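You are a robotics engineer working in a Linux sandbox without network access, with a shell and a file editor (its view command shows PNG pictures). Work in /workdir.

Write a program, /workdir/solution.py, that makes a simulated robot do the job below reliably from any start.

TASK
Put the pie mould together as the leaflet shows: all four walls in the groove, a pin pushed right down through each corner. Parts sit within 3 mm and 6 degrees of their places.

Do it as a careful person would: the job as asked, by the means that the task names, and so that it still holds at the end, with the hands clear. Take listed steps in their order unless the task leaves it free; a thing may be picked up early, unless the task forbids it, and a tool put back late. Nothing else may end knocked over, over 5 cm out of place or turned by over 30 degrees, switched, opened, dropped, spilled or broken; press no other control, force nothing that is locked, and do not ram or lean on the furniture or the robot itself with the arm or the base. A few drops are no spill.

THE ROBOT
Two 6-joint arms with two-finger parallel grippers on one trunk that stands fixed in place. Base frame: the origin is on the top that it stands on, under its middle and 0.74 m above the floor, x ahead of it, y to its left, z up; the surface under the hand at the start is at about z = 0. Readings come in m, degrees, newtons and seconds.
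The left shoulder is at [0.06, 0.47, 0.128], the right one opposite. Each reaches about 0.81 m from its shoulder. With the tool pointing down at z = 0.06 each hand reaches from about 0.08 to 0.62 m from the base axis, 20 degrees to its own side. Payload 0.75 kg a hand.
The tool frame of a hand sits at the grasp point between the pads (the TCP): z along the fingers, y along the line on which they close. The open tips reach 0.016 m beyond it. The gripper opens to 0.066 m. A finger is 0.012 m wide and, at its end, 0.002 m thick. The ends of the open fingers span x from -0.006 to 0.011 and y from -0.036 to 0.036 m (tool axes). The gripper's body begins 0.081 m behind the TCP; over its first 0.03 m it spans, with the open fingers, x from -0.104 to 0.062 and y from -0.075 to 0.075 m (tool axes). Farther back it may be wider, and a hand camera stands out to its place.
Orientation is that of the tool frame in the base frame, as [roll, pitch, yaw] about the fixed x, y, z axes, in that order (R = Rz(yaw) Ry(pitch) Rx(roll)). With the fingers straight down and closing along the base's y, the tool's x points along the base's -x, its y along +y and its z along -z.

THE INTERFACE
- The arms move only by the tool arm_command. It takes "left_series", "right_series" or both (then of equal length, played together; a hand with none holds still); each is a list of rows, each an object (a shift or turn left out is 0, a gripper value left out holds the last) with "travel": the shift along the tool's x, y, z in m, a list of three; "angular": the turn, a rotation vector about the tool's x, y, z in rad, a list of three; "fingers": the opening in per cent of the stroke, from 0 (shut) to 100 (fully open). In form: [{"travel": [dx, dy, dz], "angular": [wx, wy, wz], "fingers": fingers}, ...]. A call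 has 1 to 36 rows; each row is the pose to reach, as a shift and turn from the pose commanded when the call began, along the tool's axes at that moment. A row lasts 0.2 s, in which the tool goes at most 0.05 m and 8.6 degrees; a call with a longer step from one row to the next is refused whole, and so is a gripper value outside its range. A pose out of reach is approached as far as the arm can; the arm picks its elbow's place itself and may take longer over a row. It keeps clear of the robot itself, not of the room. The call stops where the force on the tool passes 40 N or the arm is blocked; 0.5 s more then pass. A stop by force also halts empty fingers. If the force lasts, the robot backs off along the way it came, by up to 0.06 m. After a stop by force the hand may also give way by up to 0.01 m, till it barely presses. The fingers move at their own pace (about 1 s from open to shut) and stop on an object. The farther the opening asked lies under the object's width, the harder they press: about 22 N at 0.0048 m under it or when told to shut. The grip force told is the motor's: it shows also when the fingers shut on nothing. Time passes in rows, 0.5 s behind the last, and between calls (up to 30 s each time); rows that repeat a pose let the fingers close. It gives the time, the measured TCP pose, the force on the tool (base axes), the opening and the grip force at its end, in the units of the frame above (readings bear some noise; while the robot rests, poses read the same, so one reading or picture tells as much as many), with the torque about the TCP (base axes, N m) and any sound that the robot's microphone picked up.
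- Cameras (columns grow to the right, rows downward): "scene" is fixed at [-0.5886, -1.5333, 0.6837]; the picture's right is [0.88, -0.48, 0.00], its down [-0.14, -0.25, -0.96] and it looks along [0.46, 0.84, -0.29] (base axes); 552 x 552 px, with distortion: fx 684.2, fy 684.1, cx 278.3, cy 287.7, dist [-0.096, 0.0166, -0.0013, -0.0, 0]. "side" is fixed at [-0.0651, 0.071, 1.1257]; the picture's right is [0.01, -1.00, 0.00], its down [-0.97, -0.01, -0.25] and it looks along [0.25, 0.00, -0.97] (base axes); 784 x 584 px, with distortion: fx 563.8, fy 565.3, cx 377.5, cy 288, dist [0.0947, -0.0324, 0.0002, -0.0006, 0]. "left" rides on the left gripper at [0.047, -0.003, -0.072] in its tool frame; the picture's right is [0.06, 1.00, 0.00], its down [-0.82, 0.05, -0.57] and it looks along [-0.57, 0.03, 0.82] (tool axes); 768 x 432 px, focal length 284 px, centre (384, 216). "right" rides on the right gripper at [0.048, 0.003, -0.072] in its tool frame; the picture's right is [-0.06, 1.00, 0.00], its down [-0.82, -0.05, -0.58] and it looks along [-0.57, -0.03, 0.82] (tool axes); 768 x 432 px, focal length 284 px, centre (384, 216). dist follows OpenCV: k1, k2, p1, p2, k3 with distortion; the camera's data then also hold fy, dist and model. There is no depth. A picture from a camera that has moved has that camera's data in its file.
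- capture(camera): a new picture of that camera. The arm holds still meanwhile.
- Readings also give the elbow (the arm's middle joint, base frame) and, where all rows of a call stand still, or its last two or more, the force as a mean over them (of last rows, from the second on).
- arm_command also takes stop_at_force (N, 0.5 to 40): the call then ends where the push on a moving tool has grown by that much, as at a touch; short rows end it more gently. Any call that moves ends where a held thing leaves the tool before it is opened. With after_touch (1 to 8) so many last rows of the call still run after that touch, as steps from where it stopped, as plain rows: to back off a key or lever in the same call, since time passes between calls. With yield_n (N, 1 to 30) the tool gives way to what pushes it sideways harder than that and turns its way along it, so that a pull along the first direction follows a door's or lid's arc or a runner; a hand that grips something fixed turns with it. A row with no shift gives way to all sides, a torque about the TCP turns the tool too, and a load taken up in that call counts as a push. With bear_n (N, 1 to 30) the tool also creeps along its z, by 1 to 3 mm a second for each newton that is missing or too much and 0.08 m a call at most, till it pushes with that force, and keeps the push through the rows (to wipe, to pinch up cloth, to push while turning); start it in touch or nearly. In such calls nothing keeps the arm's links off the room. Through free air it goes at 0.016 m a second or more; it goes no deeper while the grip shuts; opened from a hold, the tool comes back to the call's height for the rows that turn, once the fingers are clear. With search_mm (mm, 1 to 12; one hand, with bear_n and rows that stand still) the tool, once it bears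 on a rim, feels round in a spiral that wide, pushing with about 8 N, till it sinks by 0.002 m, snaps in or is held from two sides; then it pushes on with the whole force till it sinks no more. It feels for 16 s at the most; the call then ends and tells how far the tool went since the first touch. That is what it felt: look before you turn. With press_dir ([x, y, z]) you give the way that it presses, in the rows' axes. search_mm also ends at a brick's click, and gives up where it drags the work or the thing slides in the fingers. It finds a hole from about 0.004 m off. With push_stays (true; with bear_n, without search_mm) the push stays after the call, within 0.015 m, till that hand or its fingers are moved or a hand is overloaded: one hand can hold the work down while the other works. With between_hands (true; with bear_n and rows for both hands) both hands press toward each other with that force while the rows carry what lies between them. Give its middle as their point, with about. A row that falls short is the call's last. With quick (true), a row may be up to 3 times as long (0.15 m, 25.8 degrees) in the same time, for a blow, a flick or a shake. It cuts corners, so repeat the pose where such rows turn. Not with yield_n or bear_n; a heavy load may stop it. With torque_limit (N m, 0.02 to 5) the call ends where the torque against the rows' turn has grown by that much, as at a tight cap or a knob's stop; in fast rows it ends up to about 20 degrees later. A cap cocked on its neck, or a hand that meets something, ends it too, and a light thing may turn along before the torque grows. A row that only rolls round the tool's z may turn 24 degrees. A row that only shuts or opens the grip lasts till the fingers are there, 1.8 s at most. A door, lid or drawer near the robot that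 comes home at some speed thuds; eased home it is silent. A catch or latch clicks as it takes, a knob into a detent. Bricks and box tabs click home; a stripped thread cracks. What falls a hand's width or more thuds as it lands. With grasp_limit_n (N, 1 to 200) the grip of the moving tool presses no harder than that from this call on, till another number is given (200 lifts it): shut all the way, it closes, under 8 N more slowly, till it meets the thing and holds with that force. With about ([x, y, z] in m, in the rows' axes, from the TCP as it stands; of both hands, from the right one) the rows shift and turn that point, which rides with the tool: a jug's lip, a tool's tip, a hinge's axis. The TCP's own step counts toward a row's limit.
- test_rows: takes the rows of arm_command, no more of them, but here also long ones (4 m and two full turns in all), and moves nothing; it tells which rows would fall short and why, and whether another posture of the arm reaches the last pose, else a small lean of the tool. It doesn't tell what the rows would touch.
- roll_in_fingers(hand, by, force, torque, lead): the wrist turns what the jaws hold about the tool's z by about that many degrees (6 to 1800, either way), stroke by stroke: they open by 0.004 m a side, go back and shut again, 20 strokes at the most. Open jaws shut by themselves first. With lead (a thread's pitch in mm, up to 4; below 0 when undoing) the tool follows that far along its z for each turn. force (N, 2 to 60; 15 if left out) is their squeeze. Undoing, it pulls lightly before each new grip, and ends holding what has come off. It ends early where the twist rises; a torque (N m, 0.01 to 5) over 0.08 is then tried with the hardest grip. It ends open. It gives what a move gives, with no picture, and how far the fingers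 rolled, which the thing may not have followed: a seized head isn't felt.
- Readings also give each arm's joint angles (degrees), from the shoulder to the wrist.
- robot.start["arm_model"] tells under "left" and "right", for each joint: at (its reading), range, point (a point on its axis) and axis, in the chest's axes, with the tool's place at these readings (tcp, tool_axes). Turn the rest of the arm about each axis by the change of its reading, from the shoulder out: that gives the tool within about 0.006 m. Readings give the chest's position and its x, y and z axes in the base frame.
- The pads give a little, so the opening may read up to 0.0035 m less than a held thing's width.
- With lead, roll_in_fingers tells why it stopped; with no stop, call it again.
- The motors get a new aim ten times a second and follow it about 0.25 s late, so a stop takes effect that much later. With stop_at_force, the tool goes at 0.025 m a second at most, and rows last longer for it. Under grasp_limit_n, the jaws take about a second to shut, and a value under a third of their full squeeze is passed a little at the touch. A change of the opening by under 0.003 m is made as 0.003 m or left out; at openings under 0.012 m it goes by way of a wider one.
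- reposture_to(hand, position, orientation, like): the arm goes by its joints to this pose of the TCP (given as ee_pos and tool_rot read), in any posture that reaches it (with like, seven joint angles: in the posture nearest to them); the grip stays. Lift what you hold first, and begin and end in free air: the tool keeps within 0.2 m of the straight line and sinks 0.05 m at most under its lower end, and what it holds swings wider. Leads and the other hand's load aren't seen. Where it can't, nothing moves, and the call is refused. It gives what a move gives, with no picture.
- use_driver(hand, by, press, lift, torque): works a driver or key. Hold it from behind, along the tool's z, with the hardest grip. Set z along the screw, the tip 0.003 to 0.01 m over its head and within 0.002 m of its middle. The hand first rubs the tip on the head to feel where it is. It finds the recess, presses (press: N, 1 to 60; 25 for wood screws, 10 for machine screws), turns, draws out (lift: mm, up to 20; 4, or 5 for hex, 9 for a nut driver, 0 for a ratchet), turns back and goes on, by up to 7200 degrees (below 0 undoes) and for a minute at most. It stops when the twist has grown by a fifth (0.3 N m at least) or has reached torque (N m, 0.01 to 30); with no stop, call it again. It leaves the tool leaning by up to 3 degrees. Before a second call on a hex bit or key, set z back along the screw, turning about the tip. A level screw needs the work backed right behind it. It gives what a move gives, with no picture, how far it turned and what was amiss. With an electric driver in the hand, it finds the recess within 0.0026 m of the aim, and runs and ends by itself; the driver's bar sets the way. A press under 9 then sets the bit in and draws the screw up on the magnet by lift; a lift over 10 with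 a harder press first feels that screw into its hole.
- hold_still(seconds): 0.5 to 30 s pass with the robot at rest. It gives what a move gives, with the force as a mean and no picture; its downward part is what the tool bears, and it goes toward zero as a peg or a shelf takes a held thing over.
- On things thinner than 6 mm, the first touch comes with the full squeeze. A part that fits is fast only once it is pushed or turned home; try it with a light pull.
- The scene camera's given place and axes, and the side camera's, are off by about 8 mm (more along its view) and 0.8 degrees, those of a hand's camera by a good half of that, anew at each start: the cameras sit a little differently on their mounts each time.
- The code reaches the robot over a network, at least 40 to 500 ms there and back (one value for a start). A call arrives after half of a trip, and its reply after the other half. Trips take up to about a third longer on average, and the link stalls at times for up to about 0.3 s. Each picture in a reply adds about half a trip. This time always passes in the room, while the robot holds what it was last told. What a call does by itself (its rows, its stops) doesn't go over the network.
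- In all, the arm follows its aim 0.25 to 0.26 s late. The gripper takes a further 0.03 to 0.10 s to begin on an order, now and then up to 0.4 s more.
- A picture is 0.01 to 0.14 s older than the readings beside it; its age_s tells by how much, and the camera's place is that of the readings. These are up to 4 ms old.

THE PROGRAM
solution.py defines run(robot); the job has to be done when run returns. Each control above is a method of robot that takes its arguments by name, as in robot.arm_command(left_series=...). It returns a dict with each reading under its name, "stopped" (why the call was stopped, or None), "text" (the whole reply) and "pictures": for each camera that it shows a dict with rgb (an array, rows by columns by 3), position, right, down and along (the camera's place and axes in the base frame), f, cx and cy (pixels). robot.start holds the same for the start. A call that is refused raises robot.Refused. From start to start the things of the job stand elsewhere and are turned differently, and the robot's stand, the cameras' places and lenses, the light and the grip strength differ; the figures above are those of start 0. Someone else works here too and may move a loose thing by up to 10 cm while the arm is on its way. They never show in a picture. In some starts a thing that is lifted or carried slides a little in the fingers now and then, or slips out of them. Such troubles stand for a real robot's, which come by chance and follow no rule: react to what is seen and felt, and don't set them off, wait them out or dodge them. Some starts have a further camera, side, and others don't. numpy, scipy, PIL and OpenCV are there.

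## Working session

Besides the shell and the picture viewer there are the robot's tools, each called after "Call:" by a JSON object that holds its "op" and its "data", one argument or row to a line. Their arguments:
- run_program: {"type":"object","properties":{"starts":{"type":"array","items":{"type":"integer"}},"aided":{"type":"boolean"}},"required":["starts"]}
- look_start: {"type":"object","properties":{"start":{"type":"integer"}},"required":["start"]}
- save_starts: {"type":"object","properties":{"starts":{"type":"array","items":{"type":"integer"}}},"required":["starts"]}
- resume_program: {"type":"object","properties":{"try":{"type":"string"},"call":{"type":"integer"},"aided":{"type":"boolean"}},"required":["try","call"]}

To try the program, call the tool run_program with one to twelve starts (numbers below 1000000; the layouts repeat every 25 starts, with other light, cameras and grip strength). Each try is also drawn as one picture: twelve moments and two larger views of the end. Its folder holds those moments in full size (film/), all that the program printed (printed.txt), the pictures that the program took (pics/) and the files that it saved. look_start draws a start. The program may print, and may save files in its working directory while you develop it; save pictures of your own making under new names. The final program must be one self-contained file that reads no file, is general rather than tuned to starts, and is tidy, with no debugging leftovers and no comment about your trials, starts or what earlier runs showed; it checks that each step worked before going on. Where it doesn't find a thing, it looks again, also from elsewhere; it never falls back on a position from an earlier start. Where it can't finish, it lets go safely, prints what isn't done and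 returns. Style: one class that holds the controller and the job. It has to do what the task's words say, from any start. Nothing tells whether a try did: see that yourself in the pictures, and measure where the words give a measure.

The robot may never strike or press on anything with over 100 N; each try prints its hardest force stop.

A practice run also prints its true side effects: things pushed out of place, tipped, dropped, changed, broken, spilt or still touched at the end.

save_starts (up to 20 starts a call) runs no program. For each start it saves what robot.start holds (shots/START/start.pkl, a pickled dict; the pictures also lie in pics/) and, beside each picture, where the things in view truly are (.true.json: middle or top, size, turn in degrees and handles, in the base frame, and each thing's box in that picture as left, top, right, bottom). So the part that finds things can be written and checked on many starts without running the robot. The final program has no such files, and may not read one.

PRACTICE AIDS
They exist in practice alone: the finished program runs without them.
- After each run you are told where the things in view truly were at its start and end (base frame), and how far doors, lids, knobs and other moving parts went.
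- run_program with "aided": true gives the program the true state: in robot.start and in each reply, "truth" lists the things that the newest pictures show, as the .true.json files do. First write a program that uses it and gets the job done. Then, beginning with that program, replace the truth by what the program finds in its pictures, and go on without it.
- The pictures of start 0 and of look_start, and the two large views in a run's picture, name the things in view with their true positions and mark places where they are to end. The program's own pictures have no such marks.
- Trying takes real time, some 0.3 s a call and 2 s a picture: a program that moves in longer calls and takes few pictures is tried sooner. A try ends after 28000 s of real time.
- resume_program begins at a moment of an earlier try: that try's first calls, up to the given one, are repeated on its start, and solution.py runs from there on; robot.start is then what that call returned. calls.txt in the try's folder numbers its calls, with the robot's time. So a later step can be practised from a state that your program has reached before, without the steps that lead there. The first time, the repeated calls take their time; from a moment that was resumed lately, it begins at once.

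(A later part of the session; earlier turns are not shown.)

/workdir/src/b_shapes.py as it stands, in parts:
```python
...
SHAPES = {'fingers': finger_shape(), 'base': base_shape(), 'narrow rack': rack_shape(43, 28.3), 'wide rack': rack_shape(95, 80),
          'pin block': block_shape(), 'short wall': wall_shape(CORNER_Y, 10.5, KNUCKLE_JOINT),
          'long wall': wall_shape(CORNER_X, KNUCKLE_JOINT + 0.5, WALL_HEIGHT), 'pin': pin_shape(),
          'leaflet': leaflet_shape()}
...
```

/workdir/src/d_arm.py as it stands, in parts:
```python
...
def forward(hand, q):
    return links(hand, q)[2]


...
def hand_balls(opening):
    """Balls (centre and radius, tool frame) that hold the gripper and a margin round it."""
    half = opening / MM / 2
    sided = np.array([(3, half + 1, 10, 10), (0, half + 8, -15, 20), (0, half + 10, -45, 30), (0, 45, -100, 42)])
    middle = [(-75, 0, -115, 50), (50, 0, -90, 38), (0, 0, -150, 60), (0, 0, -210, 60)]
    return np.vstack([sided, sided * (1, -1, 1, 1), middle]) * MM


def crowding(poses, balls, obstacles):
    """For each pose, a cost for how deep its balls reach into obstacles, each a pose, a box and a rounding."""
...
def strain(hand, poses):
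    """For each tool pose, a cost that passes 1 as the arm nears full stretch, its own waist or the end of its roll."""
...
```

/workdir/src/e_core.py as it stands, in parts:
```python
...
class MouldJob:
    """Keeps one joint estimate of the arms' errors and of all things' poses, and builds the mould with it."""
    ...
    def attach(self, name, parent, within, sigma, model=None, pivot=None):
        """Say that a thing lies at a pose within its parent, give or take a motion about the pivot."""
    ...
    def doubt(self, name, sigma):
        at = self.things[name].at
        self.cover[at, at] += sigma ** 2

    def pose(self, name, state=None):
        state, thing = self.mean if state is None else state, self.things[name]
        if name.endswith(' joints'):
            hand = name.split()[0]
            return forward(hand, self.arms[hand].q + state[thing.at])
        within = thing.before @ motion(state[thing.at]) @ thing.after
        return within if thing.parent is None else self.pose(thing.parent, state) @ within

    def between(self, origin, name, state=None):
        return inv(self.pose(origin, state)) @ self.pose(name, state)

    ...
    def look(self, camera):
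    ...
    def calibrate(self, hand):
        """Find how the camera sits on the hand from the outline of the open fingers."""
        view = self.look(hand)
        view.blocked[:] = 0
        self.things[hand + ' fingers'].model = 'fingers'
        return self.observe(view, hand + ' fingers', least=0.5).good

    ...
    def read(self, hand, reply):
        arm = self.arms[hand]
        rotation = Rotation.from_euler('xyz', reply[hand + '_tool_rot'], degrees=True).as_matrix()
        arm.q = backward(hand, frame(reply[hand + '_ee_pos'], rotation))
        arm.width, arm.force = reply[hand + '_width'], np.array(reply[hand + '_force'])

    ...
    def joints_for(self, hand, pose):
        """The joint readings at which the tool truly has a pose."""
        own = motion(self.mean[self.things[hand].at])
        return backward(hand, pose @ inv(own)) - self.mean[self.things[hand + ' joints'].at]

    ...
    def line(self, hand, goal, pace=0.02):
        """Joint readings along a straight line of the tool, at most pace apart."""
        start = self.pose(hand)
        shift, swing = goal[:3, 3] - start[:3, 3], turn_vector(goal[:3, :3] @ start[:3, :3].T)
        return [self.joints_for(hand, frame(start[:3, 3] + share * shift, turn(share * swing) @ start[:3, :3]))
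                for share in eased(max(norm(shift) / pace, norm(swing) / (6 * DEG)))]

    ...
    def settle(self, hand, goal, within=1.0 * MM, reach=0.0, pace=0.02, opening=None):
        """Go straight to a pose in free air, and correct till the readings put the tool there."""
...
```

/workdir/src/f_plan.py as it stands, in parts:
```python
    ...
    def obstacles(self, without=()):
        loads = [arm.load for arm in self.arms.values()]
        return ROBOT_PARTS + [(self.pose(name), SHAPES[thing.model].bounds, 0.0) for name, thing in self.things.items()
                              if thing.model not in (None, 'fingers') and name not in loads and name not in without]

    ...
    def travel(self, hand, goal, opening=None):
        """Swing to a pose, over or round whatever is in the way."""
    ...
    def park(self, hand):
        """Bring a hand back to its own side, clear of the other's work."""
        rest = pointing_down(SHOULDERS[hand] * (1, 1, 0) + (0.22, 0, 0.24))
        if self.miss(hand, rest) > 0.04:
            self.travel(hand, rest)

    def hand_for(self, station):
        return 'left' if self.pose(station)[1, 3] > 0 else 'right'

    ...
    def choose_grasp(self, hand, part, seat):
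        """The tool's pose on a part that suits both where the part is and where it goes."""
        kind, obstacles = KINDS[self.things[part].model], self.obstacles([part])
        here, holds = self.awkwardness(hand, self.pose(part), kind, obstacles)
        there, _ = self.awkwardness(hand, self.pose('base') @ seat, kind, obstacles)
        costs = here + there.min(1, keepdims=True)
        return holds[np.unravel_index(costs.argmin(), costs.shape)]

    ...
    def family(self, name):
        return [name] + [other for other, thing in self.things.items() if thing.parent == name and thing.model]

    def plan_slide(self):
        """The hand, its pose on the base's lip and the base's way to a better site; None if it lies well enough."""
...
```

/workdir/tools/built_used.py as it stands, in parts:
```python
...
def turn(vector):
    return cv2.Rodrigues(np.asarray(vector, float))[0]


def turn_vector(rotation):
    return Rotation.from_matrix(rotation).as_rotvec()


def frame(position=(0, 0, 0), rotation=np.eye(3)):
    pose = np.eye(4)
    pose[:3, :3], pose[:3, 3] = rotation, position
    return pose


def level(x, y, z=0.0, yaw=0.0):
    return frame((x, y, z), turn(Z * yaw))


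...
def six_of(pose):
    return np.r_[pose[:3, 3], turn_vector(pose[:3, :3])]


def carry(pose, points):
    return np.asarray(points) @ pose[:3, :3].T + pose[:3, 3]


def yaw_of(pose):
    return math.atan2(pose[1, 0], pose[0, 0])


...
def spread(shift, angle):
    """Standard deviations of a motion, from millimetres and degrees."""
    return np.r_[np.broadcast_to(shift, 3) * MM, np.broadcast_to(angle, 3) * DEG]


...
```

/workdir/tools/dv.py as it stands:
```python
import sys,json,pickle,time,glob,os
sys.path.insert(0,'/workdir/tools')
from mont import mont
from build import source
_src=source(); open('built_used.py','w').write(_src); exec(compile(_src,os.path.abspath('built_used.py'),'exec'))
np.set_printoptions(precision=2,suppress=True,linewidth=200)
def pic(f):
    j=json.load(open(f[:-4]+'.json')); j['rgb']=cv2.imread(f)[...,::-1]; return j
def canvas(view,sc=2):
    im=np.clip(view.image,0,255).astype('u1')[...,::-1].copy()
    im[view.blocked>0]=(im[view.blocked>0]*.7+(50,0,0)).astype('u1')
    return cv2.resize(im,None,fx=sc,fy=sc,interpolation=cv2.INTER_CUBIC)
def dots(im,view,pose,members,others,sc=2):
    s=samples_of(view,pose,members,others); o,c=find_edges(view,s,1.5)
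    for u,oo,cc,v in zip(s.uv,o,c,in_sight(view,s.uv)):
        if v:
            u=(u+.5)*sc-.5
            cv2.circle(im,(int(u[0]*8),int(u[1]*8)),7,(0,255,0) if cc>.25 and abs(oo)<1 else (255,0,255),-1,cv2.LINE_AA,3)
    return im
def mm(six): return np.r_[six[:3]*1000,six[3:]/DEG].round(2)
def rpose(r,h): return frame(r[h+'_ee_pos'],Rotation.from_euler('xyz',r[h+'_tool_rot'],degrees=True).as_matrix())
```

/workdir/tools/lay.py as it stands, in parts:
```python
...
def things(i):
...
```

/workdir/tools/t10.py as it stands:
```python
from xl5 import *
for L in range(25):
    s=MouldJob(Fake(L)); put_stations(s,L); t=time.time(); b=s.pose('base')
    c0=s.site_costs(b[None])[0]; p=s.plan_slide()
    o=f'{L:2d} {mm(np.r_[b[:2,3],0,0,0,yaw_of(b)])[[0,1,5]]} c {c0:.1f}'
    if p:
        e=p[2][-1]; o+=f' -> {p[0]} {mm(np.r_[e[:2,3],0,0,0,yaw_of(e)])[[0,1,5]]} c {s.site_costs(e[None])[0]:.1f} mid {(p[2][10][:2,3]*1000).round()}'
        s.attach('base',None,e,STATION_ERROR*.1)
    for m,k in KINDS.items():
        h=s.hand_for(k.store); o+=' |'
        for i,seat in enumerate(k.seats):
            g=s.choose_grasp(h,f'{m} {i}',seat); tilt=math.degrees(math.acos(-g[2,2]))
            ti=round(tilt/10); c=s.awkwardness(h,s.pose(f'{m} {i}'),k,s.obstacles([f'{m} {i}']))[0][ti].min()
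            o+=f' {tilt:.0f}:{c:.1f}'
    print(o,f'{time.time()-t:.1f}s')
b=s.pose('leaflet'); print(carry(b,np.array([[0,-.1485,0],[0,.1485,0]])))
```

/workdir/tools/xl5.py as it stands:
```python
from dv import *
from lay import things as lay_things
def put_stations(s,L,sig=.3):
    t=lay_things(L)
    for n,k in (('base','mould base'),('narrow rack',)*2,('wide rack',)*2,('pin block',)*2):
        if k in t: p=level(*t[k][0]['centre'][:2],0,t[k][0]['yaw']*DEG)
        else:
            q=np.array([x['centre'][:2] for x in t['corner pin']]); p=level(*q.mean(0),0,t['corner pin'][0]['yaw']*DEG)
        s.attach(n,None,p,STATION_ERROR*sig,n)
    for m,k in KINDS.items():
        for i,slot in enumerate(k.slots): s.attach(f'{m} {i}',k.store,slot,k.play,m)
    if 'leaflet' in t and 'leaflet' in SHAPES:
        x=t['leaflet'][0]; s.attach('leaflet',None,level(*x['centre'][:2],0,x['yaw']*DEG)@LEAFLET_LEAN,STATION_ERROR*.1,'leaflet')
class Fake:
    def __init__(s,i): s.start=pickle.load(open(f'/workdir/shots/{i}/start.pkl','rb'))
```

```bash
cd /workdir; cat > src/h_job.py <<'E'

    # ------------------------------------------------------------ the steps of the job

    def approach(self, hand, station, goal, heights, part=None):
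        """Come down on a goal, a function of the estimate, looking again at each height above it."""
        for height in heights:
            self.settle(hand, frame(height * Z) @ goal(), 1.5 * MM + 0.05 * height, pace=0.012)
            view = self.look(hand)
            if not self.observe(view, station, self.family(station)[1:]).good:
                return False
            if part:
                self.observe(view, part, least=0.3)
        return True

    def slide_base(self, hand, lip, way):
        """Pinch the base by its outer lip and slide it along a way."""
        arm = self.arms[hand]
        self.park(OTHER[hand])
        self.travel(hand, frame(0.1 * Z) @ self.pose('base') @ lip, 0.011)
        if not self.approach(hand, 'base', lambda: self.pose('base') @ lip, (0.1, 0.05, 0.02)):
            return False
        goal = self.pose('base') @ lip
        self.trim(hand, frame(0.02 * Z) @ goal, 0.012 * Z)
        self.follow(hand, self.line(hand, goal, 0.004), free=False)
        self.grip(hand, 0)
        if 0.003 < arm.width < 0.009:
            held = self.between('base', hand)
            poses = [frame(a[:3, 3] + s * (b - a)[:3, 3], turn(s * turn_vector(b[:3, :3] @ a[:3, :3].T)) @ a[:3, :3])
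                     for a, b in zip(way, way[1:]) for s in (0.5, 1)]
            self.follow(hand, [self.joints_for(hand, pose @ held) for pose in poses], free=False)
            now = self.pose(hand) @ inv(held)
            self.attach('base', None, level(now[0, 3], now[1, 3], 0, yaw_of(now)), STATION_ERROR * 0.3)
        self.grip(hand, 0.011)
        self.follow(hand, self.line(hand, frame(0.05 * Z) @ self.pose(hand), 0.008))
        self.travel(hand, frame(0.1 * Z) @ self.pose('base') @ lip)
        return self.observe(self.look(hand), 'base').good

    def fetch(self, hand, part, seat):
        """Take a part out of its store."""
        arm, kind = self.arms[hand], KINDS[self.things[part].model]
        grasp = self.choose_grasp(hand, part, seat)
        self.park(OTHER[hand])
        self.travel(hand, frame(0.085 * Z) @ self.pose(part) @ grasp, kind.opening)
        if not self.approach(hand, kind.store, lambda: self.pose(part) @ grasp, (0.085, 0.035, 0.004), part):
            return False
        goal = self.pose(part) @ grasp
        self.settle(hand, goal, 1.5 * MM)
        self.trim(hand, goal, 0 * Z)
        self.grip(hand, 0, 6)
        self.doubt(kind.store, NUDGE)
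        if not 0.0012 < arm.width < 0.006:
            self.grip(hand, kind.opening)
            self.follow(hand, self.line(hand, frame(0.05 * Z) @ self.pose(hand), 0.01))
            return False
        within = self.between(hand, part)
        pitch = turn_vector(within[:3, :3] @ grasp[:3, :3])[1]
        rotation = turn(Y * pitch) @ grasp[:3, :3].T
        centre = carry(within, kind.grasp) * (1, 0, 1)
        self.attach(part, hand, frame(centre - rotation @ kind.grasp, rotation), spread((1.5, 0.6, 1.5), (1, 2, 1)), pivot=frame())
        self.doubt(hand, spread(0.5, 0.3))
        arm.load = part
        self.follow(hand, self.line(hand, frame(kind.draw * Z) @ self.pose(hand), 0.005), free=False)
        self.observe(self.look(hand), part, least=0.3)
        self.follow(hand, self.line(hand, frame((0.105 - kind.draw) * Z) @ self.pose(hand), 0.015))
        return True

    def goal_for(self, hand, place):
        """The tool's pose that puts what it holds at a place on the base, the handier way round."""
        goals = np.array([self.pose('base') @ place @ side @ self.between(self.arms[hand].load, hand) for side in (frame(), HALF_TURN)])
        return goals[(strain(hand, goals) + crowding(goals, hand_balls(0), self.obstacles())).argmin()]

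    def offset(self, part, seat):
        """How a part lies against its seat: shifts and turns along the seat's axes."""
        return six_of(max((inv(seat) @ self.between('base', part) @ side for side in (frame(), HALF_TURN)), key=np.trace))

    def inspect(self, hand, parts):
        """Look at the base and at some parts on or over it."""
        view = self.look(hand)
        found = self.observe(view, 'base').good
        return [self.observe(view, part, least=0.3).good for part in parts] if found else None

    def seat_wall(self, hand, wall, seat):
        """Lower the held wall into the groove; a long one comes in from the side, past the short ones' knuckles."""
        kind, arm = KINDS[self.things[wall].model], self.arms[hand]
        aside = 0.009 if kind is KINDS['long wall'] else 0.0

        def goal(out, up):
            return self.goal_for(hand, seat @ frame((0, out, up)))

        def foot():
            return self.between(hand, wall)[:3, 3]

        self.travel(hand, goal(aside, kind.hover))
        self.doubt(wall, spread(0.5, 0.7))
        for height in (kind.hover, 0.05, 0.02):
            self.settle(hand, goal(aside, height), 2 * MM, 0.07, 0.008)
            self.inspect(hand, [wall])
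        if aside:
            self.trim(hand, goal(aside, 0.02), foot())
            self.follow(hand, self.line(hand, goal(0, 0.018), 0.002))
            self.inspect(hand, [wall])
        self.trim(hand, goal(0, 0.018), foot())
        self.follow(hand, self.line(hand, goal(0, -0.002), 0.002), free=False)
        for _ in range(3):
            self.doubt('base', NUDGE * 0.5)
            self.doubt(hand, spread(0.5, 0.3))
            self.doubt(wall, spread(0.5, 0.5))
            self.inspect(hand, [wall])
            error = self.offset(wall, seat)
            if abs(error[3]) < 0.5 * DEG:
                break
            upright = self.pose('base') @ seat @ frame(error[:3], turn(-X * error[3])) @ frame(-error[:3]) @ inv(self.pose('base') @ seat)
            self.follow(hand, self.line(hand, upright @ self.pose(hand), 0.001), free=False)
        self.grip(hand, 0.006)
        arm.load = None
        self.stand(wall, seat, error[0])
        self.grip(hand, 0.02)
        self.follow(hand, self.line(hand, frame(0.05 * Z) @ self.pose(hand), 0.008))
        self.inspect(hand, [wall])

    def stand(self, wall, seat, along):
        self.attach(wall, 'base', seat @ frame(along * X), spread((0.8, 0.25, 0.15), (3, 0.15, 0.15)))

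    def seat_pin(self, hand, pin, seat, walls):
        """Feed the held pin into the top knuckle and push it down to its seat."""
        kind, arm = KINDS['pin'], self.arms[hand]

        def mouth():
            ends = carry(self.between('base', walls[1]), [(s * CORNER_X * MM, 0, WALL_HEIGHT * MM) for s in (1, -1)])
            return min(ends - seat[:3, 3], key=norm)

        def goal(up, share=1.0):
            return self.goal_for(hand, frame(mouth() * (share, share, 0) + up * Z) @ seat)

        self.travel(hand, goal(kind.hover))
        self.doubt(pin, spread(0.3, 0.5))
        for height in (kind.hover, 0.083):
            self.settle(hand, goal(height), 2 * MM, 0.09, 0.004)
            self.inspect(hand, [*walls, pin])
        self.trim(hand, goal(0.083), self.between(hand, pin)[:3, 3])
        for height, share in ((0.066, 0.5), (0.03, 0), (-0.003, 0)):
            self.follow(hand, self.line(hand, goal(height, share), 0.003), free=False)
            self.doubt(pin, spread(0.5, 0.7))
            self.inspect(hand, [pin])
        self.attach(pin, 'base', self.between('base', pin), spread((1, 1, 2), (1, 1, 2)))
        arm.load = None
        self.grip(hand, 0.016)
        self.follow(hand, self.line(hand, frame(0.04 * Z) @ self.pose(hand), 0.008))
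        self.inspect(hand, [pin])
E
cat >> tools/xl5.py <<'E'
class Dev(MouldJob):
    n=0; quiet=False
    def observe(s,view,name,group=(),least=.35,**k):
        before=s.between(view.camera,name); t=time.time()
        r=MouldJob.observe(s,view,name,group,least,**k)
        if not hasattr(view,'im'): s.n+=1; view.im=canvas(view); view.n=s.n
        members=[(s.things[m].model,s.between(name,m)) for m in (name,*group)]
        others=[(t_.model,s.between(view.camera,o)) for o,t_ in s.things.items() if t_.model and o!=name and o not in group]
        dots(view.im,view,r.pose,members,others); cv2.imwrite(f'o{view.n:03d}.jpg',view.im)
        s.log(f'  o{view.n} {view.camera[0]} {name} m {r.match:.2f} n {r.seen:.0f} |x| {norm(r.x):.1f} d',mm(six_of(inv(before)@r.pose)).round(1),'' if r.good else 'BAD')
        return r
    def log(s,*a): print(*a,file=open('log.txt','a'))
    def follow(s,hand,path,*a,**k):
        r=MouldJob.follow(s,hand,path,*a,**k); A=s.arms[hand]; P=forward(hand,A.q); G=forward(hand,path[-1])
        s.log(f'    f {hand[0]} {len(path)} err',mm(np.r_[carry(P,Z*.08)-carry(G,Z*.08),turn_vector(P[:3,:3]@G[:3,:3].T)]).round(1),A.force,A.width,f'z {P[2,3]:.3f} e {A.q[2]/DEG:.0f}','' if r else 'STOP')
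        return r
    def grip(s,hand,*a,**k):
        MouldJob.grip(s,hand,*a,**k); s.log('   grip',hand[0],a,s.arms[hand].width,s.arms[hand].force)
    def trim(s,h,goal,point,*a,**k):
        r=MouldJob.trim(s,h,goal,point,*a,**k); P=s.pose(h)
        s.log('   trim',r,mm(np.r_[carry(P,point)-carry(goal,point),turn_vector(P[:3,:3]@goal[:3,:3].T)]).round(1)); return r
    def inspect(s,hand,parts,*a,**k):
        r=MouldJob.inspect(s,hand,parts,*a,**k)
        for p in parts:
            s.log('REL',p,min((mm(s.offset(p,seat)).round(1) for seat in KINDS[s.things[p].model].seats),key=lambda e:norm(e[:2])))
        return r
    def truth(s,name,c='side'):
        t=[(x['centre'],x['yaw'],x['tilt']) for x in s.robot.capture(camera=c).get('truth',[]) if name in x['name']]; s.log('truth',name,t); return t
def _trace(n):
    f=getattr(MouldJob,n)
    def g(s,*a,**k):
        s.log('>>',n,*[x for x in a if isinstance(x,(str,list))]); r=f(s,*a,**k); s.log('<<',n,r if not isinstance(r,tuple) else r[0]); return r
    setattr(Dev,n,g)
for _n in ('slide_base','fetch','seat_wall','seat_pin'): _trace(_n)
E
python - <<'E'
p='/workdir/tools/xl5.py'; s=open(p).read()
s=s.replace("q=np.array([x['centre'][:2] for x in t['corner pin']]); p=level(*q.mean(0),0,t['corner pin'][0]['yaw']*DEG)","w={'pin block':'corner pin','wide rack':'long mould wall','narrow rack':'short mould wall'}[k]\n            q=np.array([x['centre'][:2] for x in t[w]]); p=level(*q.mean(0),0,t[w][0]['yaw']*DEG)")
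open(p,'w').write(s)
E
cat > solution.py <<'E'
import sys; sys.path.insert(0,'/workdir/tools')
from xl5 import *
def run(robot):
    s=Dev(robot)
    for k in HANDS: s.calibrate(k)
    put_stations(s,0)
    p=s.plan_slide()
    if p: s.slide_base(*p)
    at={}
    for m in ('short wall','long wall'):
        k=KINDS[m]; h=s.hand_for(k.store)
        for i,seat in enumerate(sorted(k.seats,key=lambda t:-norm((s.pose('base')@t)[:2,3]-SHOULDERS[h][:2]))):
            w=f'{m} {i}'; at[w]=seat
            if not s.fetch(h,w,seat): return
            s.seat_wall(h,w,seat); s.truth('wall',h)
    k=KINDS['pin']; h=s.hand_for(k.store)
    for i,seat in enumerate(k.seats):
        w=f'pin {i}'
        walls=[min((x for x in at if m in x),key=lambda x:norm(at[x][:3,3]-seat[:3,3])) for m in ('short','long')]
        if not s.fetch(h,w,seat): return
        s.truth('pin',h)
        s.seat_pin(h,w,seat,walls); s.truth('',h)
    s.park(h); s.truth('')
E
cat > tools/log.sh <<'E'
# log.sh RUNPATTERN [width]: log.txt without the quiet moves
cut -c1-${2:-150} /workdir/runs/$1*/log.txt | awk '!/^    f/ || /STOP/ || /\] \[ *-?[0-9.]+ +-?[0-9.]+ +-?([5-9]|[1-9][0-9])\.[0-9 ]*\]/' | tr -s ' '
E
cd tools; python t10.py | sed -n '9p;24p'
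```

```text
 8 [197. 101.  -5.] c 20.1 -> left [190.  60.  35.] c 0.4 mid [194.  80.] | 0:0.0 0:0.0 | 20:0.2 0:0.0 | 0:0.0 10:0.1 0:0.0 0:0.0 3.0s
23 [179.  19.  91.] c 9.4 -> left [130.  15. 111.] c 3.8 mid [155.  17.] | 20:0.2 0:0.0 | 0:0.0 0:0.0 | 20:0.2 0:0.0 20:0.2 0:0.0 3.2s
```

Call:
{"op": "run_program", "data": {
  "starts": [0],
  "aided": true
}}

```text
start 0: the program ran to its end; ended at 507 s after 330 calls; force stops 0; side effects: none; picture: runs/018_start0/film.png
truly, at the start (base frame, m): mould base middle [0.159, 0.019, 0.007], turned 88.0 degrees; short mould wall middle [0.26, -0.29, 0.052], turned -61.0 degrees; long mould wall middle [0.132, 0.275, 0.052], turned -81.0 degrees; short mould wall middle [0.312, -0.261, 0.052], turned -61.0 degrees; long mould wall middle [0.191, 0.285, 0.052], turned -81.0 degrees; corner pin middle [0.042, -0.1, 0.058], turned -95.0 degrees; corner pin middle [0.035, -0.145, 0.058], turned -95.0 degrees; corner pin middle [0.031, -0.19, 0.058], turned -95.0 degrees; corner pin middle [0.027, -0.237, 0.058], turned -95.0 degrees; narrow rack middle [0.286, -0.276, 0.015], turned -61.0 degrees; wide rack middle [0.161, 0.28, 0.015], turned -81.0 degrees; leaflet middle [0.491, -0.119, 0.133], turned -94.0 degrees
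truly, at the end (base frame, m): mould base middle [0.146, -0.053, 0.007], turned 87.0 degrees; short mould wall middle [0.142, -0.145, 0.044], turned 177.0 degrees; long mould wall middle [0.11, -0.052, 0.044], turned -93.0 degrees; short mould wall middle [0.151, 0.052, 0.045], turned 177.0 degrees; long mould wall middle [0.183, -0.056, 0.044], turned -93.0 degrees; corner pin middle [0.115, 0.04, 0.068], turned -80.0 degrees; corner pin middle [0.178, -0.147, 0.058], turned -96.0 degrees; corner pin middle [0.187, 0.036, 0.068], turned -90.0 degrees; corner pin middle [0.105, -0.144, 0.058], turned -93.0 degrees; narrow rack middle [0.283, -0.277, 0.015], turned -61.0 degrees; wide rack middle [0.16, 0.28, 0.015], turned -81.0 degrees; leaflet middle [0.491, -0.119, 0.133], turned -94.0 degrees; pin block middle [0.035, -0.17, 0.018], turned -95.0 degrees
```

```bash
cd /workdir; sh tools/log.sh 018 | awk '/>> fetch right pin/{exit} {print}' | grep -v 'o[0-9]* . \(base\|narrow\|wide\).*[^D]$'
```

```text
 o1 l left fingers m 0.74 n 118 |x| 1.6 d [-9.6 1. 7.3 0.2 -0.2 0.1] 
 o2 r right fingers m 0.76 n 118 |x| 1.4 d [ 6.7 0.4 -7.9 -0.3 -0. -0.2] 
>> slide_base right
 trim True [-0.1 -0.3 -2.1 -0. 0.2 0. ]
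 grip r (0,) 0.0059 [0.4 1.6 5.2]
 grip r (0.011,) 0.011 [ 0.4 2.7 -1. ]
<< slide_base True
>> fetch right short wall 0
 o7 r short wall 0 m 0.74 n 100 |x| 0.3 d [-0. 0.1 0. 0.1 0.1 0. ] 
 o8 r short wall 0 m 0.65 n 101 |x| 0.3 d [-0.1 0. 0. 0. 0. 0. ] 
 o9 r short wall 0 m 0.60 n 99 |x| 0.3 d [-0. 0. 0. 0. 0. 0.] 
 trim False [-0.9 -0.2 -2.9 -0.1 0.6 0.2]
 grip r (0, 6) 0.0022 [0.3 1.3 2.2]
 o10 r short wall 0 m 0.62 n 74 |x| 0.3 d [-0.2 0.1 -0.4 0.1 0. 0. ] 
<< fetch True
>> seat_wall right short wall 0
 o11 r short wall 0 m 0.57 n 75 |x| 0.4 d [ 0.1 0.2 0. 0.1 -0.2 -0.2] 
REL short wall 0 [-3.2 -0.4 51.6 0.2 -0.5 -0.2]
 o12 r short wall 0 m 0.58 n 73 |x| 0.1 d [ 0. 0. 0. 0. -0. -0.] 
REL short wall 0 [-0.4 -0.8 49.9 0. 0. -0.3]
 o13 r short wall 0 m 0.54 n 74 |x| 0.1 d [-0. 0. 0. 0. 0. -0.] 
REL short wall 0 [ 1. -0.6 18.8 -0.6 0.1 -0.1]
 trim False [ 0.2 -0.8 -3.5 -0.6 0.5 0. ]
 f r 11 err [ 0.5 0.4 2.9 0.4 0.1 -0.2] [1.6 1.5 9.7] 0.0022 z 0.088 e 67 
 o14 r short wall 0 m 0.53 n 74 |x| 1.1 d [ 0.3 0.4 0. 0.4 -0.3 0.3] 
REL short wall 0 [ 0.6 0.2 0.9 -0.2 0.6 0.1]
 grip r (0.006,) 0.0061 [0.2 0.6 1.1]
 grip r (0.02,) 0.0202 [-0.1 -1.7 -0.2]
 o15 r short wall 0 m 0.57 n 102 |x| 1.0 d [ 0.4 -0. 0.4 0.4 0.1 -0. ] 
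REL short wall 0 [ 0.9 -0. 0. 0.2 0. -0. ]
<< seat_wall None
truth wall [([0.259, -0.291, 0.052], -61.0, 0), ([0.132, 0.275, 0.052], -81.0, 0), ([0.152, 0.038, 0.044], 177.0, 0), ([0.191, 0.285, 0.052], -81.0, 0
>> fetch right short wall 1
 o16 r short wall 1 m 0.74 n 99 |x| 0.6 d [-0. 0.2 0.2 0.2 0. 0. ] 
 o17 r short wall 1 m 0.61 n 103 |x| 0.7 d [-0.1 -0. 0.2 0. 0. 0. ] 
 o18 r short wall 1 m 0.53 n 100 |x| 0.8 d [ 0. -0.1 0.2 -0. -0. 0. ] 
 trim True [-0.3 -0. -0.2 -0.1 0.1 -0. ]
 grip r (0, 6) 0.0022 [0. 0.2 2.5]
 o19 r short wall 1 m 0.58 n 71 |x| 0.2 d [ 0.1 0. 0.3 -0. 0. 0. ] 
<< fetch True
>> seat_wall right short wall 1
 o20 r short wall 1 m 0.55 n 71 |x| 0.4 d [ 0.1 0.2 0.1 0.2 -0.2 -0. ] 
REL short wall 1 [ 0.4 1.4 49.3 0.6 0.9 -0.4]
 o21 r short wall 1 m 0.56 n 71 |x| 0.2 d [-0. 0. 0. 0. -0. -0.] 
REL short wall 1 [-0.7 -0.1 50.1 -0.1 0.4 -0.3]
 o22 r short wall 1 m 0.55 n 71 |x| 0.1 d [-0. -0. 0. -0. 0. -0.] 
REL short wall 1 [-1.8 0.4 20.8 -0.1 -0.1 -0.4]
 trim True [-0.2 0.3 0.8 0.2 0.6 -0. ]
 f r 13 err [-0.7 1.5 2.1 0.2 -0. 0.3] [ 0.3 -0.3 8. ] 0.0022 z 0.088 e 117 
 o23 r short wall 1 m 0.56 n 74 |x| 1.5 d [-0.1 0.7 0.1 0.6 -0. 0.5] 
REL short wall 1 [ 0.1 -0.7 0.2 0.4 -0.3 0.8]
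 grip r (0.006,) 0.0063 [0.5 0.6 0.6]
 grip r (0.02,) 0.0203 [-1.2 -0.1 0.3]
 o24 r short wall 1 m 0.60 n 100 |x| 1.1 d [-0.3 0.2 0.2 1.9 -0.1 0.1] 
REL short wall 1 [-0.2 0.1 0. 1.9 -0. 0. ]
<< seat_wall None
truth wall [([0.142, -0.144, 0.044], 177.0, 2), ([0.132, 0.275, 0.052], -81.0, 0), ([0.152, 0.038, 0.044], 177.0, 0), ([0.191, 0.285, 0.052], -81.0, 0
>> fetch left long wall 0
 o25 l long wall 0 m 0.71 n 171 |x| 0.3 d [-0. 0. 0.1 0. -0. -0. ] 
 o26 l long wall 0 m 0.66 n 175 |x| 0.2 d [ 0. -0. 0. -0. -0. -0.] 
 o27 l long wall 0 m 0.59 n 174 |x| 0.3 d [-0. 0. 0.1 0. 0. -0. ] 
 trim True [-0.2 0.1 -1.1 0. -0.2 -0.2]
 grip l (0, 6) 0.0023 [-0.7 0.9 0.6]
 o28 l long wall 0 m 0.60 n 157 |x| 0.6 d [-0.9 0.1 0.3 0.1 0.4 0.1] 
<< fetch True
>> seat_wall left long wall 0
 o29 l long wall 0 m 0.62 n 160 |x| 0.1 d [ 0. -0.1 0. -0. -0. -0. ] 
REL long wall 0 [-6.4 14.1 88.7 -1.4 1.4 0. ]
 o30 l long wall 0 m 0.64 n 160 |x| 0.1 d [-0. -0.1 0. -0. 0. 0. ] 
REL long wall 0 [ 1.2 7.9 47.8 -1.3 0.4 0. ]
 o31 l long wall 0 m 0.65 n 160 |x| 0.4 d [ 0. 0. -0. 0. 0. -0.] 
REL long wall 0 [-0.5 6.7 18.5 -0.7 0.5 -0.3]
 trim False [-0.6 0.6 -1.9 0.4 0.6 -0.2]
 o32 l long wall 0 m 0.63 n 158 |x| 0.4 d [-0. 0.1 -0. 0. 0. -0. ] 
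REL long wall 0 [-0.8 2.4 16.9 -0.1 0.3 0.1]
 trim False [-0.6 0.6 0.4 -0.1 0.3 -0.1]
 o33 l long wall 0 m 0.64 n 155 |x| 0.9 d [-0.1 -0.5 -0.2 -0. 0.1 -0.4] 
REL long wall 0 [-1.1 -0.8 -1.4 -0.2 0.2 -0.4]
 grip l (0.006,) 0.007 [0.5 0.1 1.2]
 grip l (0.02,) 0.02 [-0.1 0.6 0.2]
 o34 l long wall 0 m 0.50 n 173 |x| 1.7 d [ 0.5 -0. -0.6 -1.8 0.4 -0.1] 
REL long wall 0 [-0.6 0. -0. -1.6 0.1 -0. ]
<< seat_wall None
truth wall [([0.14, -0.145, 0.044], 177.0, 0), ([0.131, 0.275, 0.052], -81.0, 0), ([0.15, 0.042, 0.044], 177.0, 6), ([0.183, -0.054, 0.044], -93.0, 0)
>> fetch left long wall 1
 o35 l long wall 1 m 0.70 n 171 |x| 0.1 d [-0. 0. 0. 0. 0. -0.] 
 o36 l long wall 1 m 0.64 n 174 |x| 0.5 d [ 0.1 0. 0.1 0. -0. -0. ] 
 o37 l long wall 1 m 0.59 n 175 |x| 0.7 d [ 0. -0. 0.2 0. -0. -0. ] 
 trim True [-0.2 0. -0.9 0.1 0.2 -0. ]
 grip l (0, 6) 0.0023 [-0.5 -1.1 3.9]
 o38 l long wall 1 m 0.60 n 161 |x| 0.7 d [-0.3 0.2 1. 0.2 0.1 0. ] 
<< fetch True
>> seat_wall left long wall 1
 o39 l long wall 1 m 0.66 n 144 |x| 0.4 d [-0.4 -0.1 -0.2 -0.1 0.3 -0. ] 
REL long wall 1 [ 2.1 12.2 92.4 0.4 -0.4 0.2]
 o40 l long wall 1 m 0.66 n 151 |x| 0.2 d [-0. -0. 0. -0. 0. 0.] 
REL long wall 1 [ 1.2 9.3 49.7 0.1 0.2 0.2]
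 o41 l long wall 1 m 0.67 n 154 |x| 0.3 d [-0.1 0. 0. 0. 0. 0. ] 
REL long wall 1 [ 1.6 8.9 19.8 -0.1 -0.1 0.1]
 trim True [ 0.3 -0.1 -5. -0.2 -0.2 -0.1]
 o42 l long wall 1 m 0.66 n 156 |x| 0.3 d [-0. 0. -0. 0. 0. -0.] 
REL long wall 1 [-0.5 1. 17. -0. 0.1 -0.3]
 trim False [ 0.9 -0.3 -1.4 0.3 0.2 0.1]
 f l 12 err [1. 0.7 3. 0.6 0.2 0.2] [-0.4 -0.4 9.7] 0.0023 z 0.080 e 80 
 o43 l long wall 1 m 0.66 n 161 |x| 0.2 d [-0.1 -0.1 -0. -0.1 0.1 -0. ] 
REL long wall 1 [ 1.2 -0.3 0.8 0.3 -0.7 0.1]
 grip l (0.006,) 0.0068 [ 0.5 -1. 0.4]
 grip l (0.02,) 0.02 [-0.8 -0.8 0.4]
 o44 l long wall 1 m 0.69 n 174 |x| 1.0 d [-0.6 -0. -0. 0.5 -0.2 0. ] 
REL long wall 1 [ 0.6 0. -0. 0.4 -0. 0. ]
<< seat_wall None
truth wall [([0.141, -0.145, 0.044], 177.0, 0), ([0.109, -0.051, 0.044], -93.0, 0), ([0.15, 0.042, 0.044], 177.0, 6), ([0.183, -0.054, 0.044], -93.0, 
```

View /workdir/runs/018_start0/film.png

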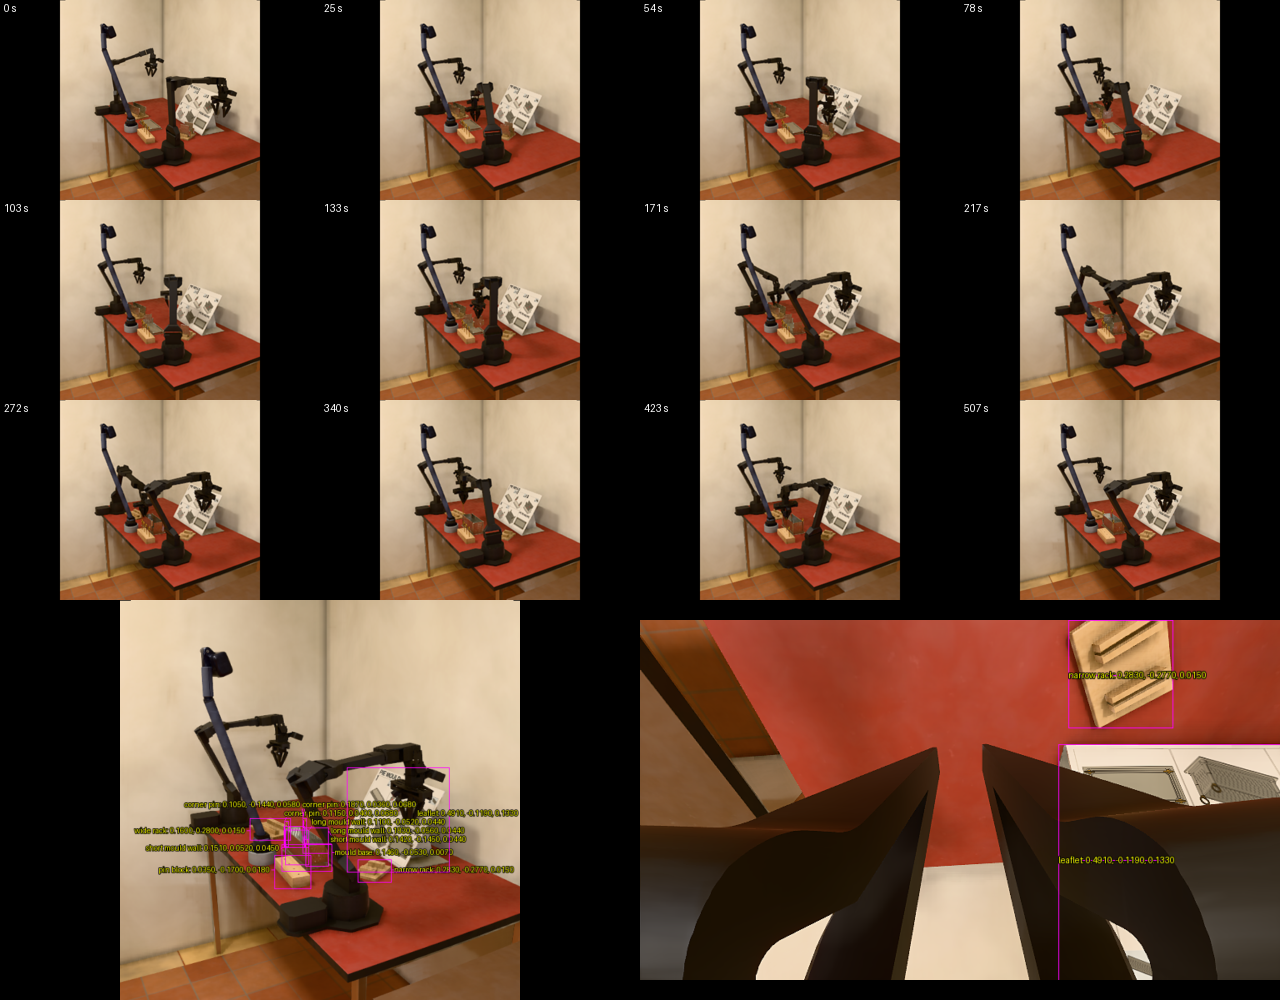

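```bash
cd /workdir; sh tools/log.sh 018 130| awk '/>> fetch right pin/{p=1} p{print}' | grep -v 'o[0-9]* . \(base\|narrow\|wide\|pin block\|long\|short\).*[^D]$' | grep -v ^truth; grep -A28 'seat_wall left long wall 0' runs/018_start0/log.txt | cut -c1-130 | tr -s ' ' | grep '^ f'
```

```text
>> fetch right pin 0
 o45 r pin 0 m 0.34 n 56 |x| 0.9 d [-0.2 0.4 -0.1 -1.4 -0.6 -1.8] 
 o46 r pin 0 m 0.39 n 68 |x| 0.5 d [-0.1 -0.1 -0. -0. 0.1 -0.6] 
 o47 r pin 0 m 0.34 n 74 |x| 0.5 d [-0.1 -0. -0. 0. 0.1 -0.3] 
 trim True [-0.2 -0.6 0.4 -0.3 -0.2 0. ]
 grip r (0, 6) 0.0031 [-0.3 -2.8 -0.5]
 o48 r pin 0 m 0.33 n 70 |x| 0.5 d [-0.2 -0.2 0.3 -0. -0.2 -0. ] 
<< fetch True
>> seat_pin right pin 0 ['short wall 0', 'long wall 1']
 o49 r short wall 0 m 0.21 n 67 |x| 0.5 d [ 0. -0.1 0.3 0.2 0. -0.1] BAD
 o49 r pin 0 m 0.33 n 67 |x| 0.5 d [-0.1 0.3 -0.2 0.1 -0.1 -0.2] 
REL short wall 0 [ 0.9 -0. 0. 0.2 0. -0. ]
REL long wall 1 [ 0.6 -0. -0. 0.5 -0. 0. ]
REL pin 0 [-1.2 -0.3 92.2 0.1 0.4 0.2]
 o50 r short wall 0 m 0.18 n 68 |x| 0.6 d [ 0.1 -0. 0.1 0.2 0.1 -0. ] BAD
 o50 r pin 0 m 0.21 n 66 |x| 0.4 d [-0.1 0.1 -0.1 0. -0. -0.1] BAD
REL short wall 0 [ 0.9 -0. 0. 0.2 0. -0. ]
REL long wall 1 [ 0.6 -0. -0. 0.5 -0. 0. ]
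REL pin 0 [ 0.2 -1.9 82.9 -0.1 0.2 0. ]
 trim True [ 0.1 -0. 0.4 0.2 0.1 0.1]
 o51 r pin 0 m 0.25 n 50 |x| 0.3 d [-0.2 0.3 -0. 0.2 0. -0.2] BAD
REL pin 0 [-1.4 -0.5 66.3 -0. 0.1 -0.2]
 o52 r pin 0 m 0.38 n 29 |x| 0.9 d [-0.4 1.4 0.2 0.8 0.1 0.1] 
REL pin 0 [-2.2 -0.5 29.5 -0.6 0.3 0.3]
 f r 13 err [ 3.6 3.2 16.1 1.5 0. -0.2] [ 0.7 -3.2 15.9] 0.0031 z 0.127 e 79 
 o53 r pin 0 m 0.17 n 40 |x| 0.2 d [-0.1 -0.1 0. -0.1 0. -0.1] BAD
REL pin 0 [ 3.9 -4. 13. 0.1 -1.5 -0.3]
 grip r (0.016,) 0.016 [-0.3 -0.7 8.3]
 o54 r pin 0 m 0.32 n 48 |x| 2.1 d [ 0.4 -1.1 -1.6 1.5 0.8 1.1] 
REL pin 0 [ 3.5 -3. 11.5 -1.2 -2.2 0.8]
<< seat_pin None
>> fetch right pin 1
 o55 r pin 1 m 0.49 n 51 |x| 0.5 d [-0.1 -0.4 -0. -0.2 -0.2 0.7] 
 o56 r pin 1 m 0.46 n 57 |x| 0.3 d [-0.1 0.1 -0.1 0. 0. -0.2] 
 o57 r pin 1 m 0.29 n 67 |x| 0.4 d [-0.1 0.1 -0. 0. 0.1 -0.2] BAD
 trim False [-0.6 -1.1 -2. -0.5 0.3 -0.3]
 grip r (0, 6) 0.0031 [-1. -0.9 1.3]
 o58 r pin 1 m 0.49 n 49 |x| 0.7 d [ 0.6 0.7 -0.3 0.6 -0.5 0.1] 
<< fetch True
>> seat_pin right pin 1 ['short wall 1', 'long wall 0']
 o59 r pin 1 m 0.45 n 51 |x| 0.5 d [-0.2 0. -0.4 -0.1 0. -0.1] 
REL short wall 1 [-0.1 0.1 0. 1.9 -0. 0. ]
REL long wall 0 [-0.6 0. -0. -1.4 0.1 0. ]
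REL pin 1 [ 0.4 -4.6 91.1 -0.1 0.2 -0.3]
 o60 r pin 1 m 0.31 n 52 |x| 0.6 d [-0.2 0. -0.1 0. -0. -0.1] 
REL short wall 1 [-0. 0.1 0. 1.9 -0. 0. ]
REL long wall 0 [-0.6 0. -0. -1.5 0.1 0.1]
REL pin 1 [ 1. -1.7 84.1 0.1 0.2 0.1]
 trim True [-0.3 -0.1 1.5 -0.2 -0. 0.2]
 o61 r pin 1 m 0.43 n 30 |x| 0.5 d [-0.4 0.5 -0.1 0.2 0. -0.1] 
REL pin 1 [ 0.6 -2.2 65.8 -0.4 0. -0.1]
 o62 r pin 1 m 0.33 n 17 |x| 0.3 d [ 0.1 0. -0.2 0. -0. -0.1] 
REL pin 1 [ 0.3 -1.5 29.9 -0.4 0.1 -0.1]
 f r 13 err [ 2. 1. 1. -0. -0.2 0. ] [0. 0.2 7.7] 0.0031 z 0.108 e 114 
 o63 r pin 1 m 0.50 n 9 |x| 0.3 d [-0.2 0. 0.1 0. 0. -0.1] 
REL pin 1 [ 1.2 -2.3 -1.4 -0.4 -0. -0.1]
 grip r (0.016,) 0.0158 [ 0.5 -0.6 3.6]
 o64 r pin 1 m 0.32 n 46 |x| 1.6 d [ 0.3 -0.9 -0.4 1.2 0.4 -0.5] 
REL pin 1 [ 1. -1.4 -1.8 -1.5 -0.4 -0.6]
<< seat_pin None
>> fetch right pin 2
 o65 r pin 2 m 0.46 n 58 |x| 0.3 d [-0.2 -0.2 -0.1 0. -0.1 -0.5] 
 o66 r pin 2 m 0.42 n 66 |x| 0.3 d [-0.1 -0. -0. -0. 0. -0.3] 
 o67 r pin 2 m 0.40 n 75 |x| 0.3 d [-0.1 -0. -0. -0. 0.1 -0.2] 
 trim False [ 0.6 -0.6 -2.4 -0.6 -0.2 -0.1]
 grip r (0, 6) 0.0031 [-1.4 0.8 -0.4]
 o68 r pin 2 m 0.46 n 66 |x| 0.6 d [ 1.3 0.6 -0.4 0.2 -0.9 -0.1] 
<< fetch True
>> seat_pin right pin 2 ['short wall 0', 'long wall 0']
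 o69 r short wall 0 m 0.18 n 67 |x| 0.2 d [-0. -0. 0. 0. -0.1 0. ] BAD
 o69 r pin 2 m 0.21 n 66 |x| 0.7 d [-0.4 -0.5 -0. -0.2 0.1 0. ] BAD
REL short wall 0 [ 1. -0. 0. 0.2 0. -0. ]
REL long wall 0 [-0.6 0. -0. -1.5 0.1 0.1]
REL pin 2 [ 0.8 -2.8 90.6 0.1 0. 0.4]
 o70 r short wall 0 m 0.17 n 64 |x| 0.5 d [ 0. -0. 0.4 -0.1 0.1 -0. ] BAD
 o70 r long wall 0 m 0.28 n 47 |x| 0.2 d [ 0. 0. -0.1 -0. 0. -0. ] BAD
 o70 r pin 2 m 0.22 n 66 |x| 0.8 d [-0.3 0.6 -0.1 0.4 0.1 0. ] BAD
REL short wall 0 [ 1. -0. 0. 0.2 0. -0. ]
REL long wall 0 [-0.6 0. -0. -1.5 0.1 0.1]
REL pin 2 [ 0.1 -1.2 82.4 0.3 0.2 0.1]
 trim True [-0.2 0.2 -0.5 0.1 -0.4 -0.1]
 o71 r pin 2 m 0.27 n 49 |x| 0.8 d [-0.2 1.1 0. 0.7 0. -0. ] BAD
REL pin 2 [-0.9 -0. 64.1 0.1 0.2 0.3]
 o72 r pin 2 m 0.34 n 30 |x| 0.5 d [-0.3 0.8 0. 0.5 0. 0.1] 
REL pin 2 [-0.7 0.2 29.2 -0.5 0.1 -0.3]
 f r 13 err [ 0.7 2.4 12.7 1. -0. -0.2] [-0.6 -3.2 13.9] 0.0031 z 0.121 e 76 
 o73 r pin 2 m 0.27 n 21 |x| 0.5 d [ 0.2 -0. -0.2 -0.1 -0. -0.2] BAD
REL pin 2 [ 2.8 -0.5 9.5 -0.1 -1. -0.4]
 grip r (0.016,) 0.016 [ 0.1 -0.6 10.1]
 o74 r pin 2 m 0.30 n 47 |x| 0.8 d [ 0.2 0.3 -0.7 -0.6 0.3 -0.2] 
REL pin 2 [ 2.6 -0.8 8.9 0.4 -1.3 -0.5]
<< seat_pin None
>> fetch right pin 3
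 o75 r pin 3 m 0.50 n 51 |x| 0.8 d [ 0.3 -0.1 -0.1 0.1 1.5 0.4] 
 o76 r pin 3 m 0.40 n 57 |x| 0.4 d [ 0. -0.1 0. -0.1 -0.1 -0.4] 
 o77 r pin 3 m 0.31 n 67 |x| 0.5 d [-0.1 0. -0.1 0. 0.1 -0.2] 
 trim False [-1. 0. 0.6 0.4 0.2 0.4]
 grip r (0, 6) 0.0031 [0.1 2.1 1. ]
 o78 r pin 3 m 0.50 n 54 |x| 0.6 d [-1.2 0.7 -0.5 0.4 0.6 -0.1] 
<< fetch True
>> seat_pin right pin 3 ['short wall 1', 'long wall 1']
 o79 r short wall 1 m 0.28 n 66 |x| 0.4 d [ 0. -0. 0. -0. 0.2 0. ] BAD
 o79 r pin 3 m 0.50 n 54 |x| 0.5 d [-0.1 -0.2 -0.3 -0.1 0. -0.2] 
REL short wall 1 [-0. 0.1 0. 1.9 -0. 0. ]
REL long wall 1 [ 0.3 0. -0. 0.7 -0.1 -0. ]
REL pin 3 [ 0.4 -2.9 92.9 -0. 0.7 0.2]
 o80 r short wall 1 m 0.26 n 63 |x| 1.3 d [ 0.1 -0. 0.4 0.3 0.1 -0. ] BAD
 o80 r pin 3 m 0.31 n 52 |x| 0.8 d [ 0. -0.2 -0.1 -0. -0.1 -0.1] 
REL short wall 1 [-0. 0.1 0. 1.9 -0. 0. ]
REL long wall 1 [ 0.3 0. -0. 0.7 -0.1 -0. ]
REL pin 3 [ 0.9 -0.8 84. 0.3 0.3 -0. ]
 trim True [-0.3 0.1 0.8 -0.2 0.3 0. ]
 o81 r pin 3 m 0.49 n 34 |x| 0.5 d [-0.2 0.2 -0. 0.2 0. 0.1] 
REL pin 3 [-0.6 0.1 63.6 -0.2 0.1 0.3]
 o82 r pin 3 m 0.32 n 18 |x| 0.2 d [ 0. -0.1 -0.1 -0.1 0. -0. ] 
REL pin 3 [-0.8 -2.2 28.4 -0.3 0. -0.4]
 f r 13 err [ 1.4 -0.1 3. 0.3 -0.3 -0. ] [-0.2 -3.5 12.9] 0.0031 z 0.112 e 117 
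 o83 r pin 3 m 0.38 n 15 |x| 0.1 d [ 0. 0. -0. -0. -0. -0.] 
REL pin 3 [-0.2 -1.5 0.2 -0.3 -0.4 -0.2]
 grip r (0.016,) 0.016 [-0.1 0.7 1.9]
 o84 r pin 3 m 0.38 n 46 |x| 0.5 d [-0.1 0.1 -0.5 -0.3 -0.2 -0.5] 
REL pin 3 [-0.1 -1.6 -0.3 -0.1 -0.2 -0.6]
<< seat_pin None
 f l 23 err [-1.6 -0.2 -7.3 1.2 0.1 -0.2] [0.9 0. 0.8] 0.0023 z 0.167 e 60 
 f l 3 err [-1. -0.4 -2.1 0.2 -0.1 -0.2] [ 1.7 -4.8 -0.7] 0.0023 z 0.172 e 61 
 f l 3 err [ 0. 1.2 2.3 -0. -0. -0. ] [-0.4 0.4 -3.3] 0.0023 z 0.177 e 60 
 f l 3 err [ 0.3 -0.7 1.7 -0.3 0.1 0. ] [-1.2 2.9 -1.8] 0.0023 z 0.176 e 60 
 f l 3 err [ 2.6 2.8 -2.4 0.8 -0.3 0.2] [-1. 2.7 -2.5] 0.0023 z 0.172 e 60 
 f l 3 err [-1.8 1.8 -3.4 0.7 0. -0.2] [ 0.6 -2.7 -1.3] 0.0023 z 0.171 e 61 
 f l 8 err [ 2. 1.2 0.3 -0. 0. 0.3] [ 1.3 -4.6 -0.8] 0.0023 z 0.132 e 69 
 f l 3 err [-1.8 -0.7 2. -0.3 0.1 0.1] [-1.6 3.1 -2.5] 0.0023 z 0.133 e 69 
 f l 3 err [ 1.6 -0.2 1.2 -0.2 -0.2 -0. ] [-0.5 3.4 -2.3] 0.0023 z 0.133 e 69 
 f l 3 err [-0.8 -1.3 -0.6 -0.1 0. 0.3] [-0.5 0.5 -1.5] 0.0023 z 0.131 e 69 
 f l 6 err [ 1.8 0.4 1.2 0. -0.1 -0. ] [-1.6 -1. 0.1] 0.0023 z 0.104 e 74 
 f l 3 err [ 0.6 -1.7 1.3 -0.4 -0.3 0.1] [ 0.2 1.2 -0.7] 0.0023 z 0.104 e 74 
 f l 3 err [-0.7 0.3 -0.5 0.1 0. 0.1] [-1.6 3. -1.6] 0.0023 z 0.102 e 74 
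 f l 3 err [ 2.1 -0.8 -0.2 -0.2 -0.1 0.2] [-1.2 2.9 -2.2] 0.0023 z 0.102 e 74 
 f l 3 err [-0.4 -1. -0. -0.2 0. 0.2] [ 0. 0.7 -1. ] 0.0023 z 0.102 e 74 
 f l 3 err [-0.4 -0.6 0. -0.1 0.1 -0.4] [-0.6 1.1 -0.7] 0.0023 z 0.102 e 74 
 f l 3 err [-0.3 0.6 -0.1 0.1 0. -0.2] [-0.3 0.5 -0.7] 0.0023 z 0.102 e 74 
 f l 7 err [ 2.3 0.6 -1. 0.2 -0.1 0.2] [ 2.3 -4.6 -1.5] 0.0023 z 0.100 e 75 
```

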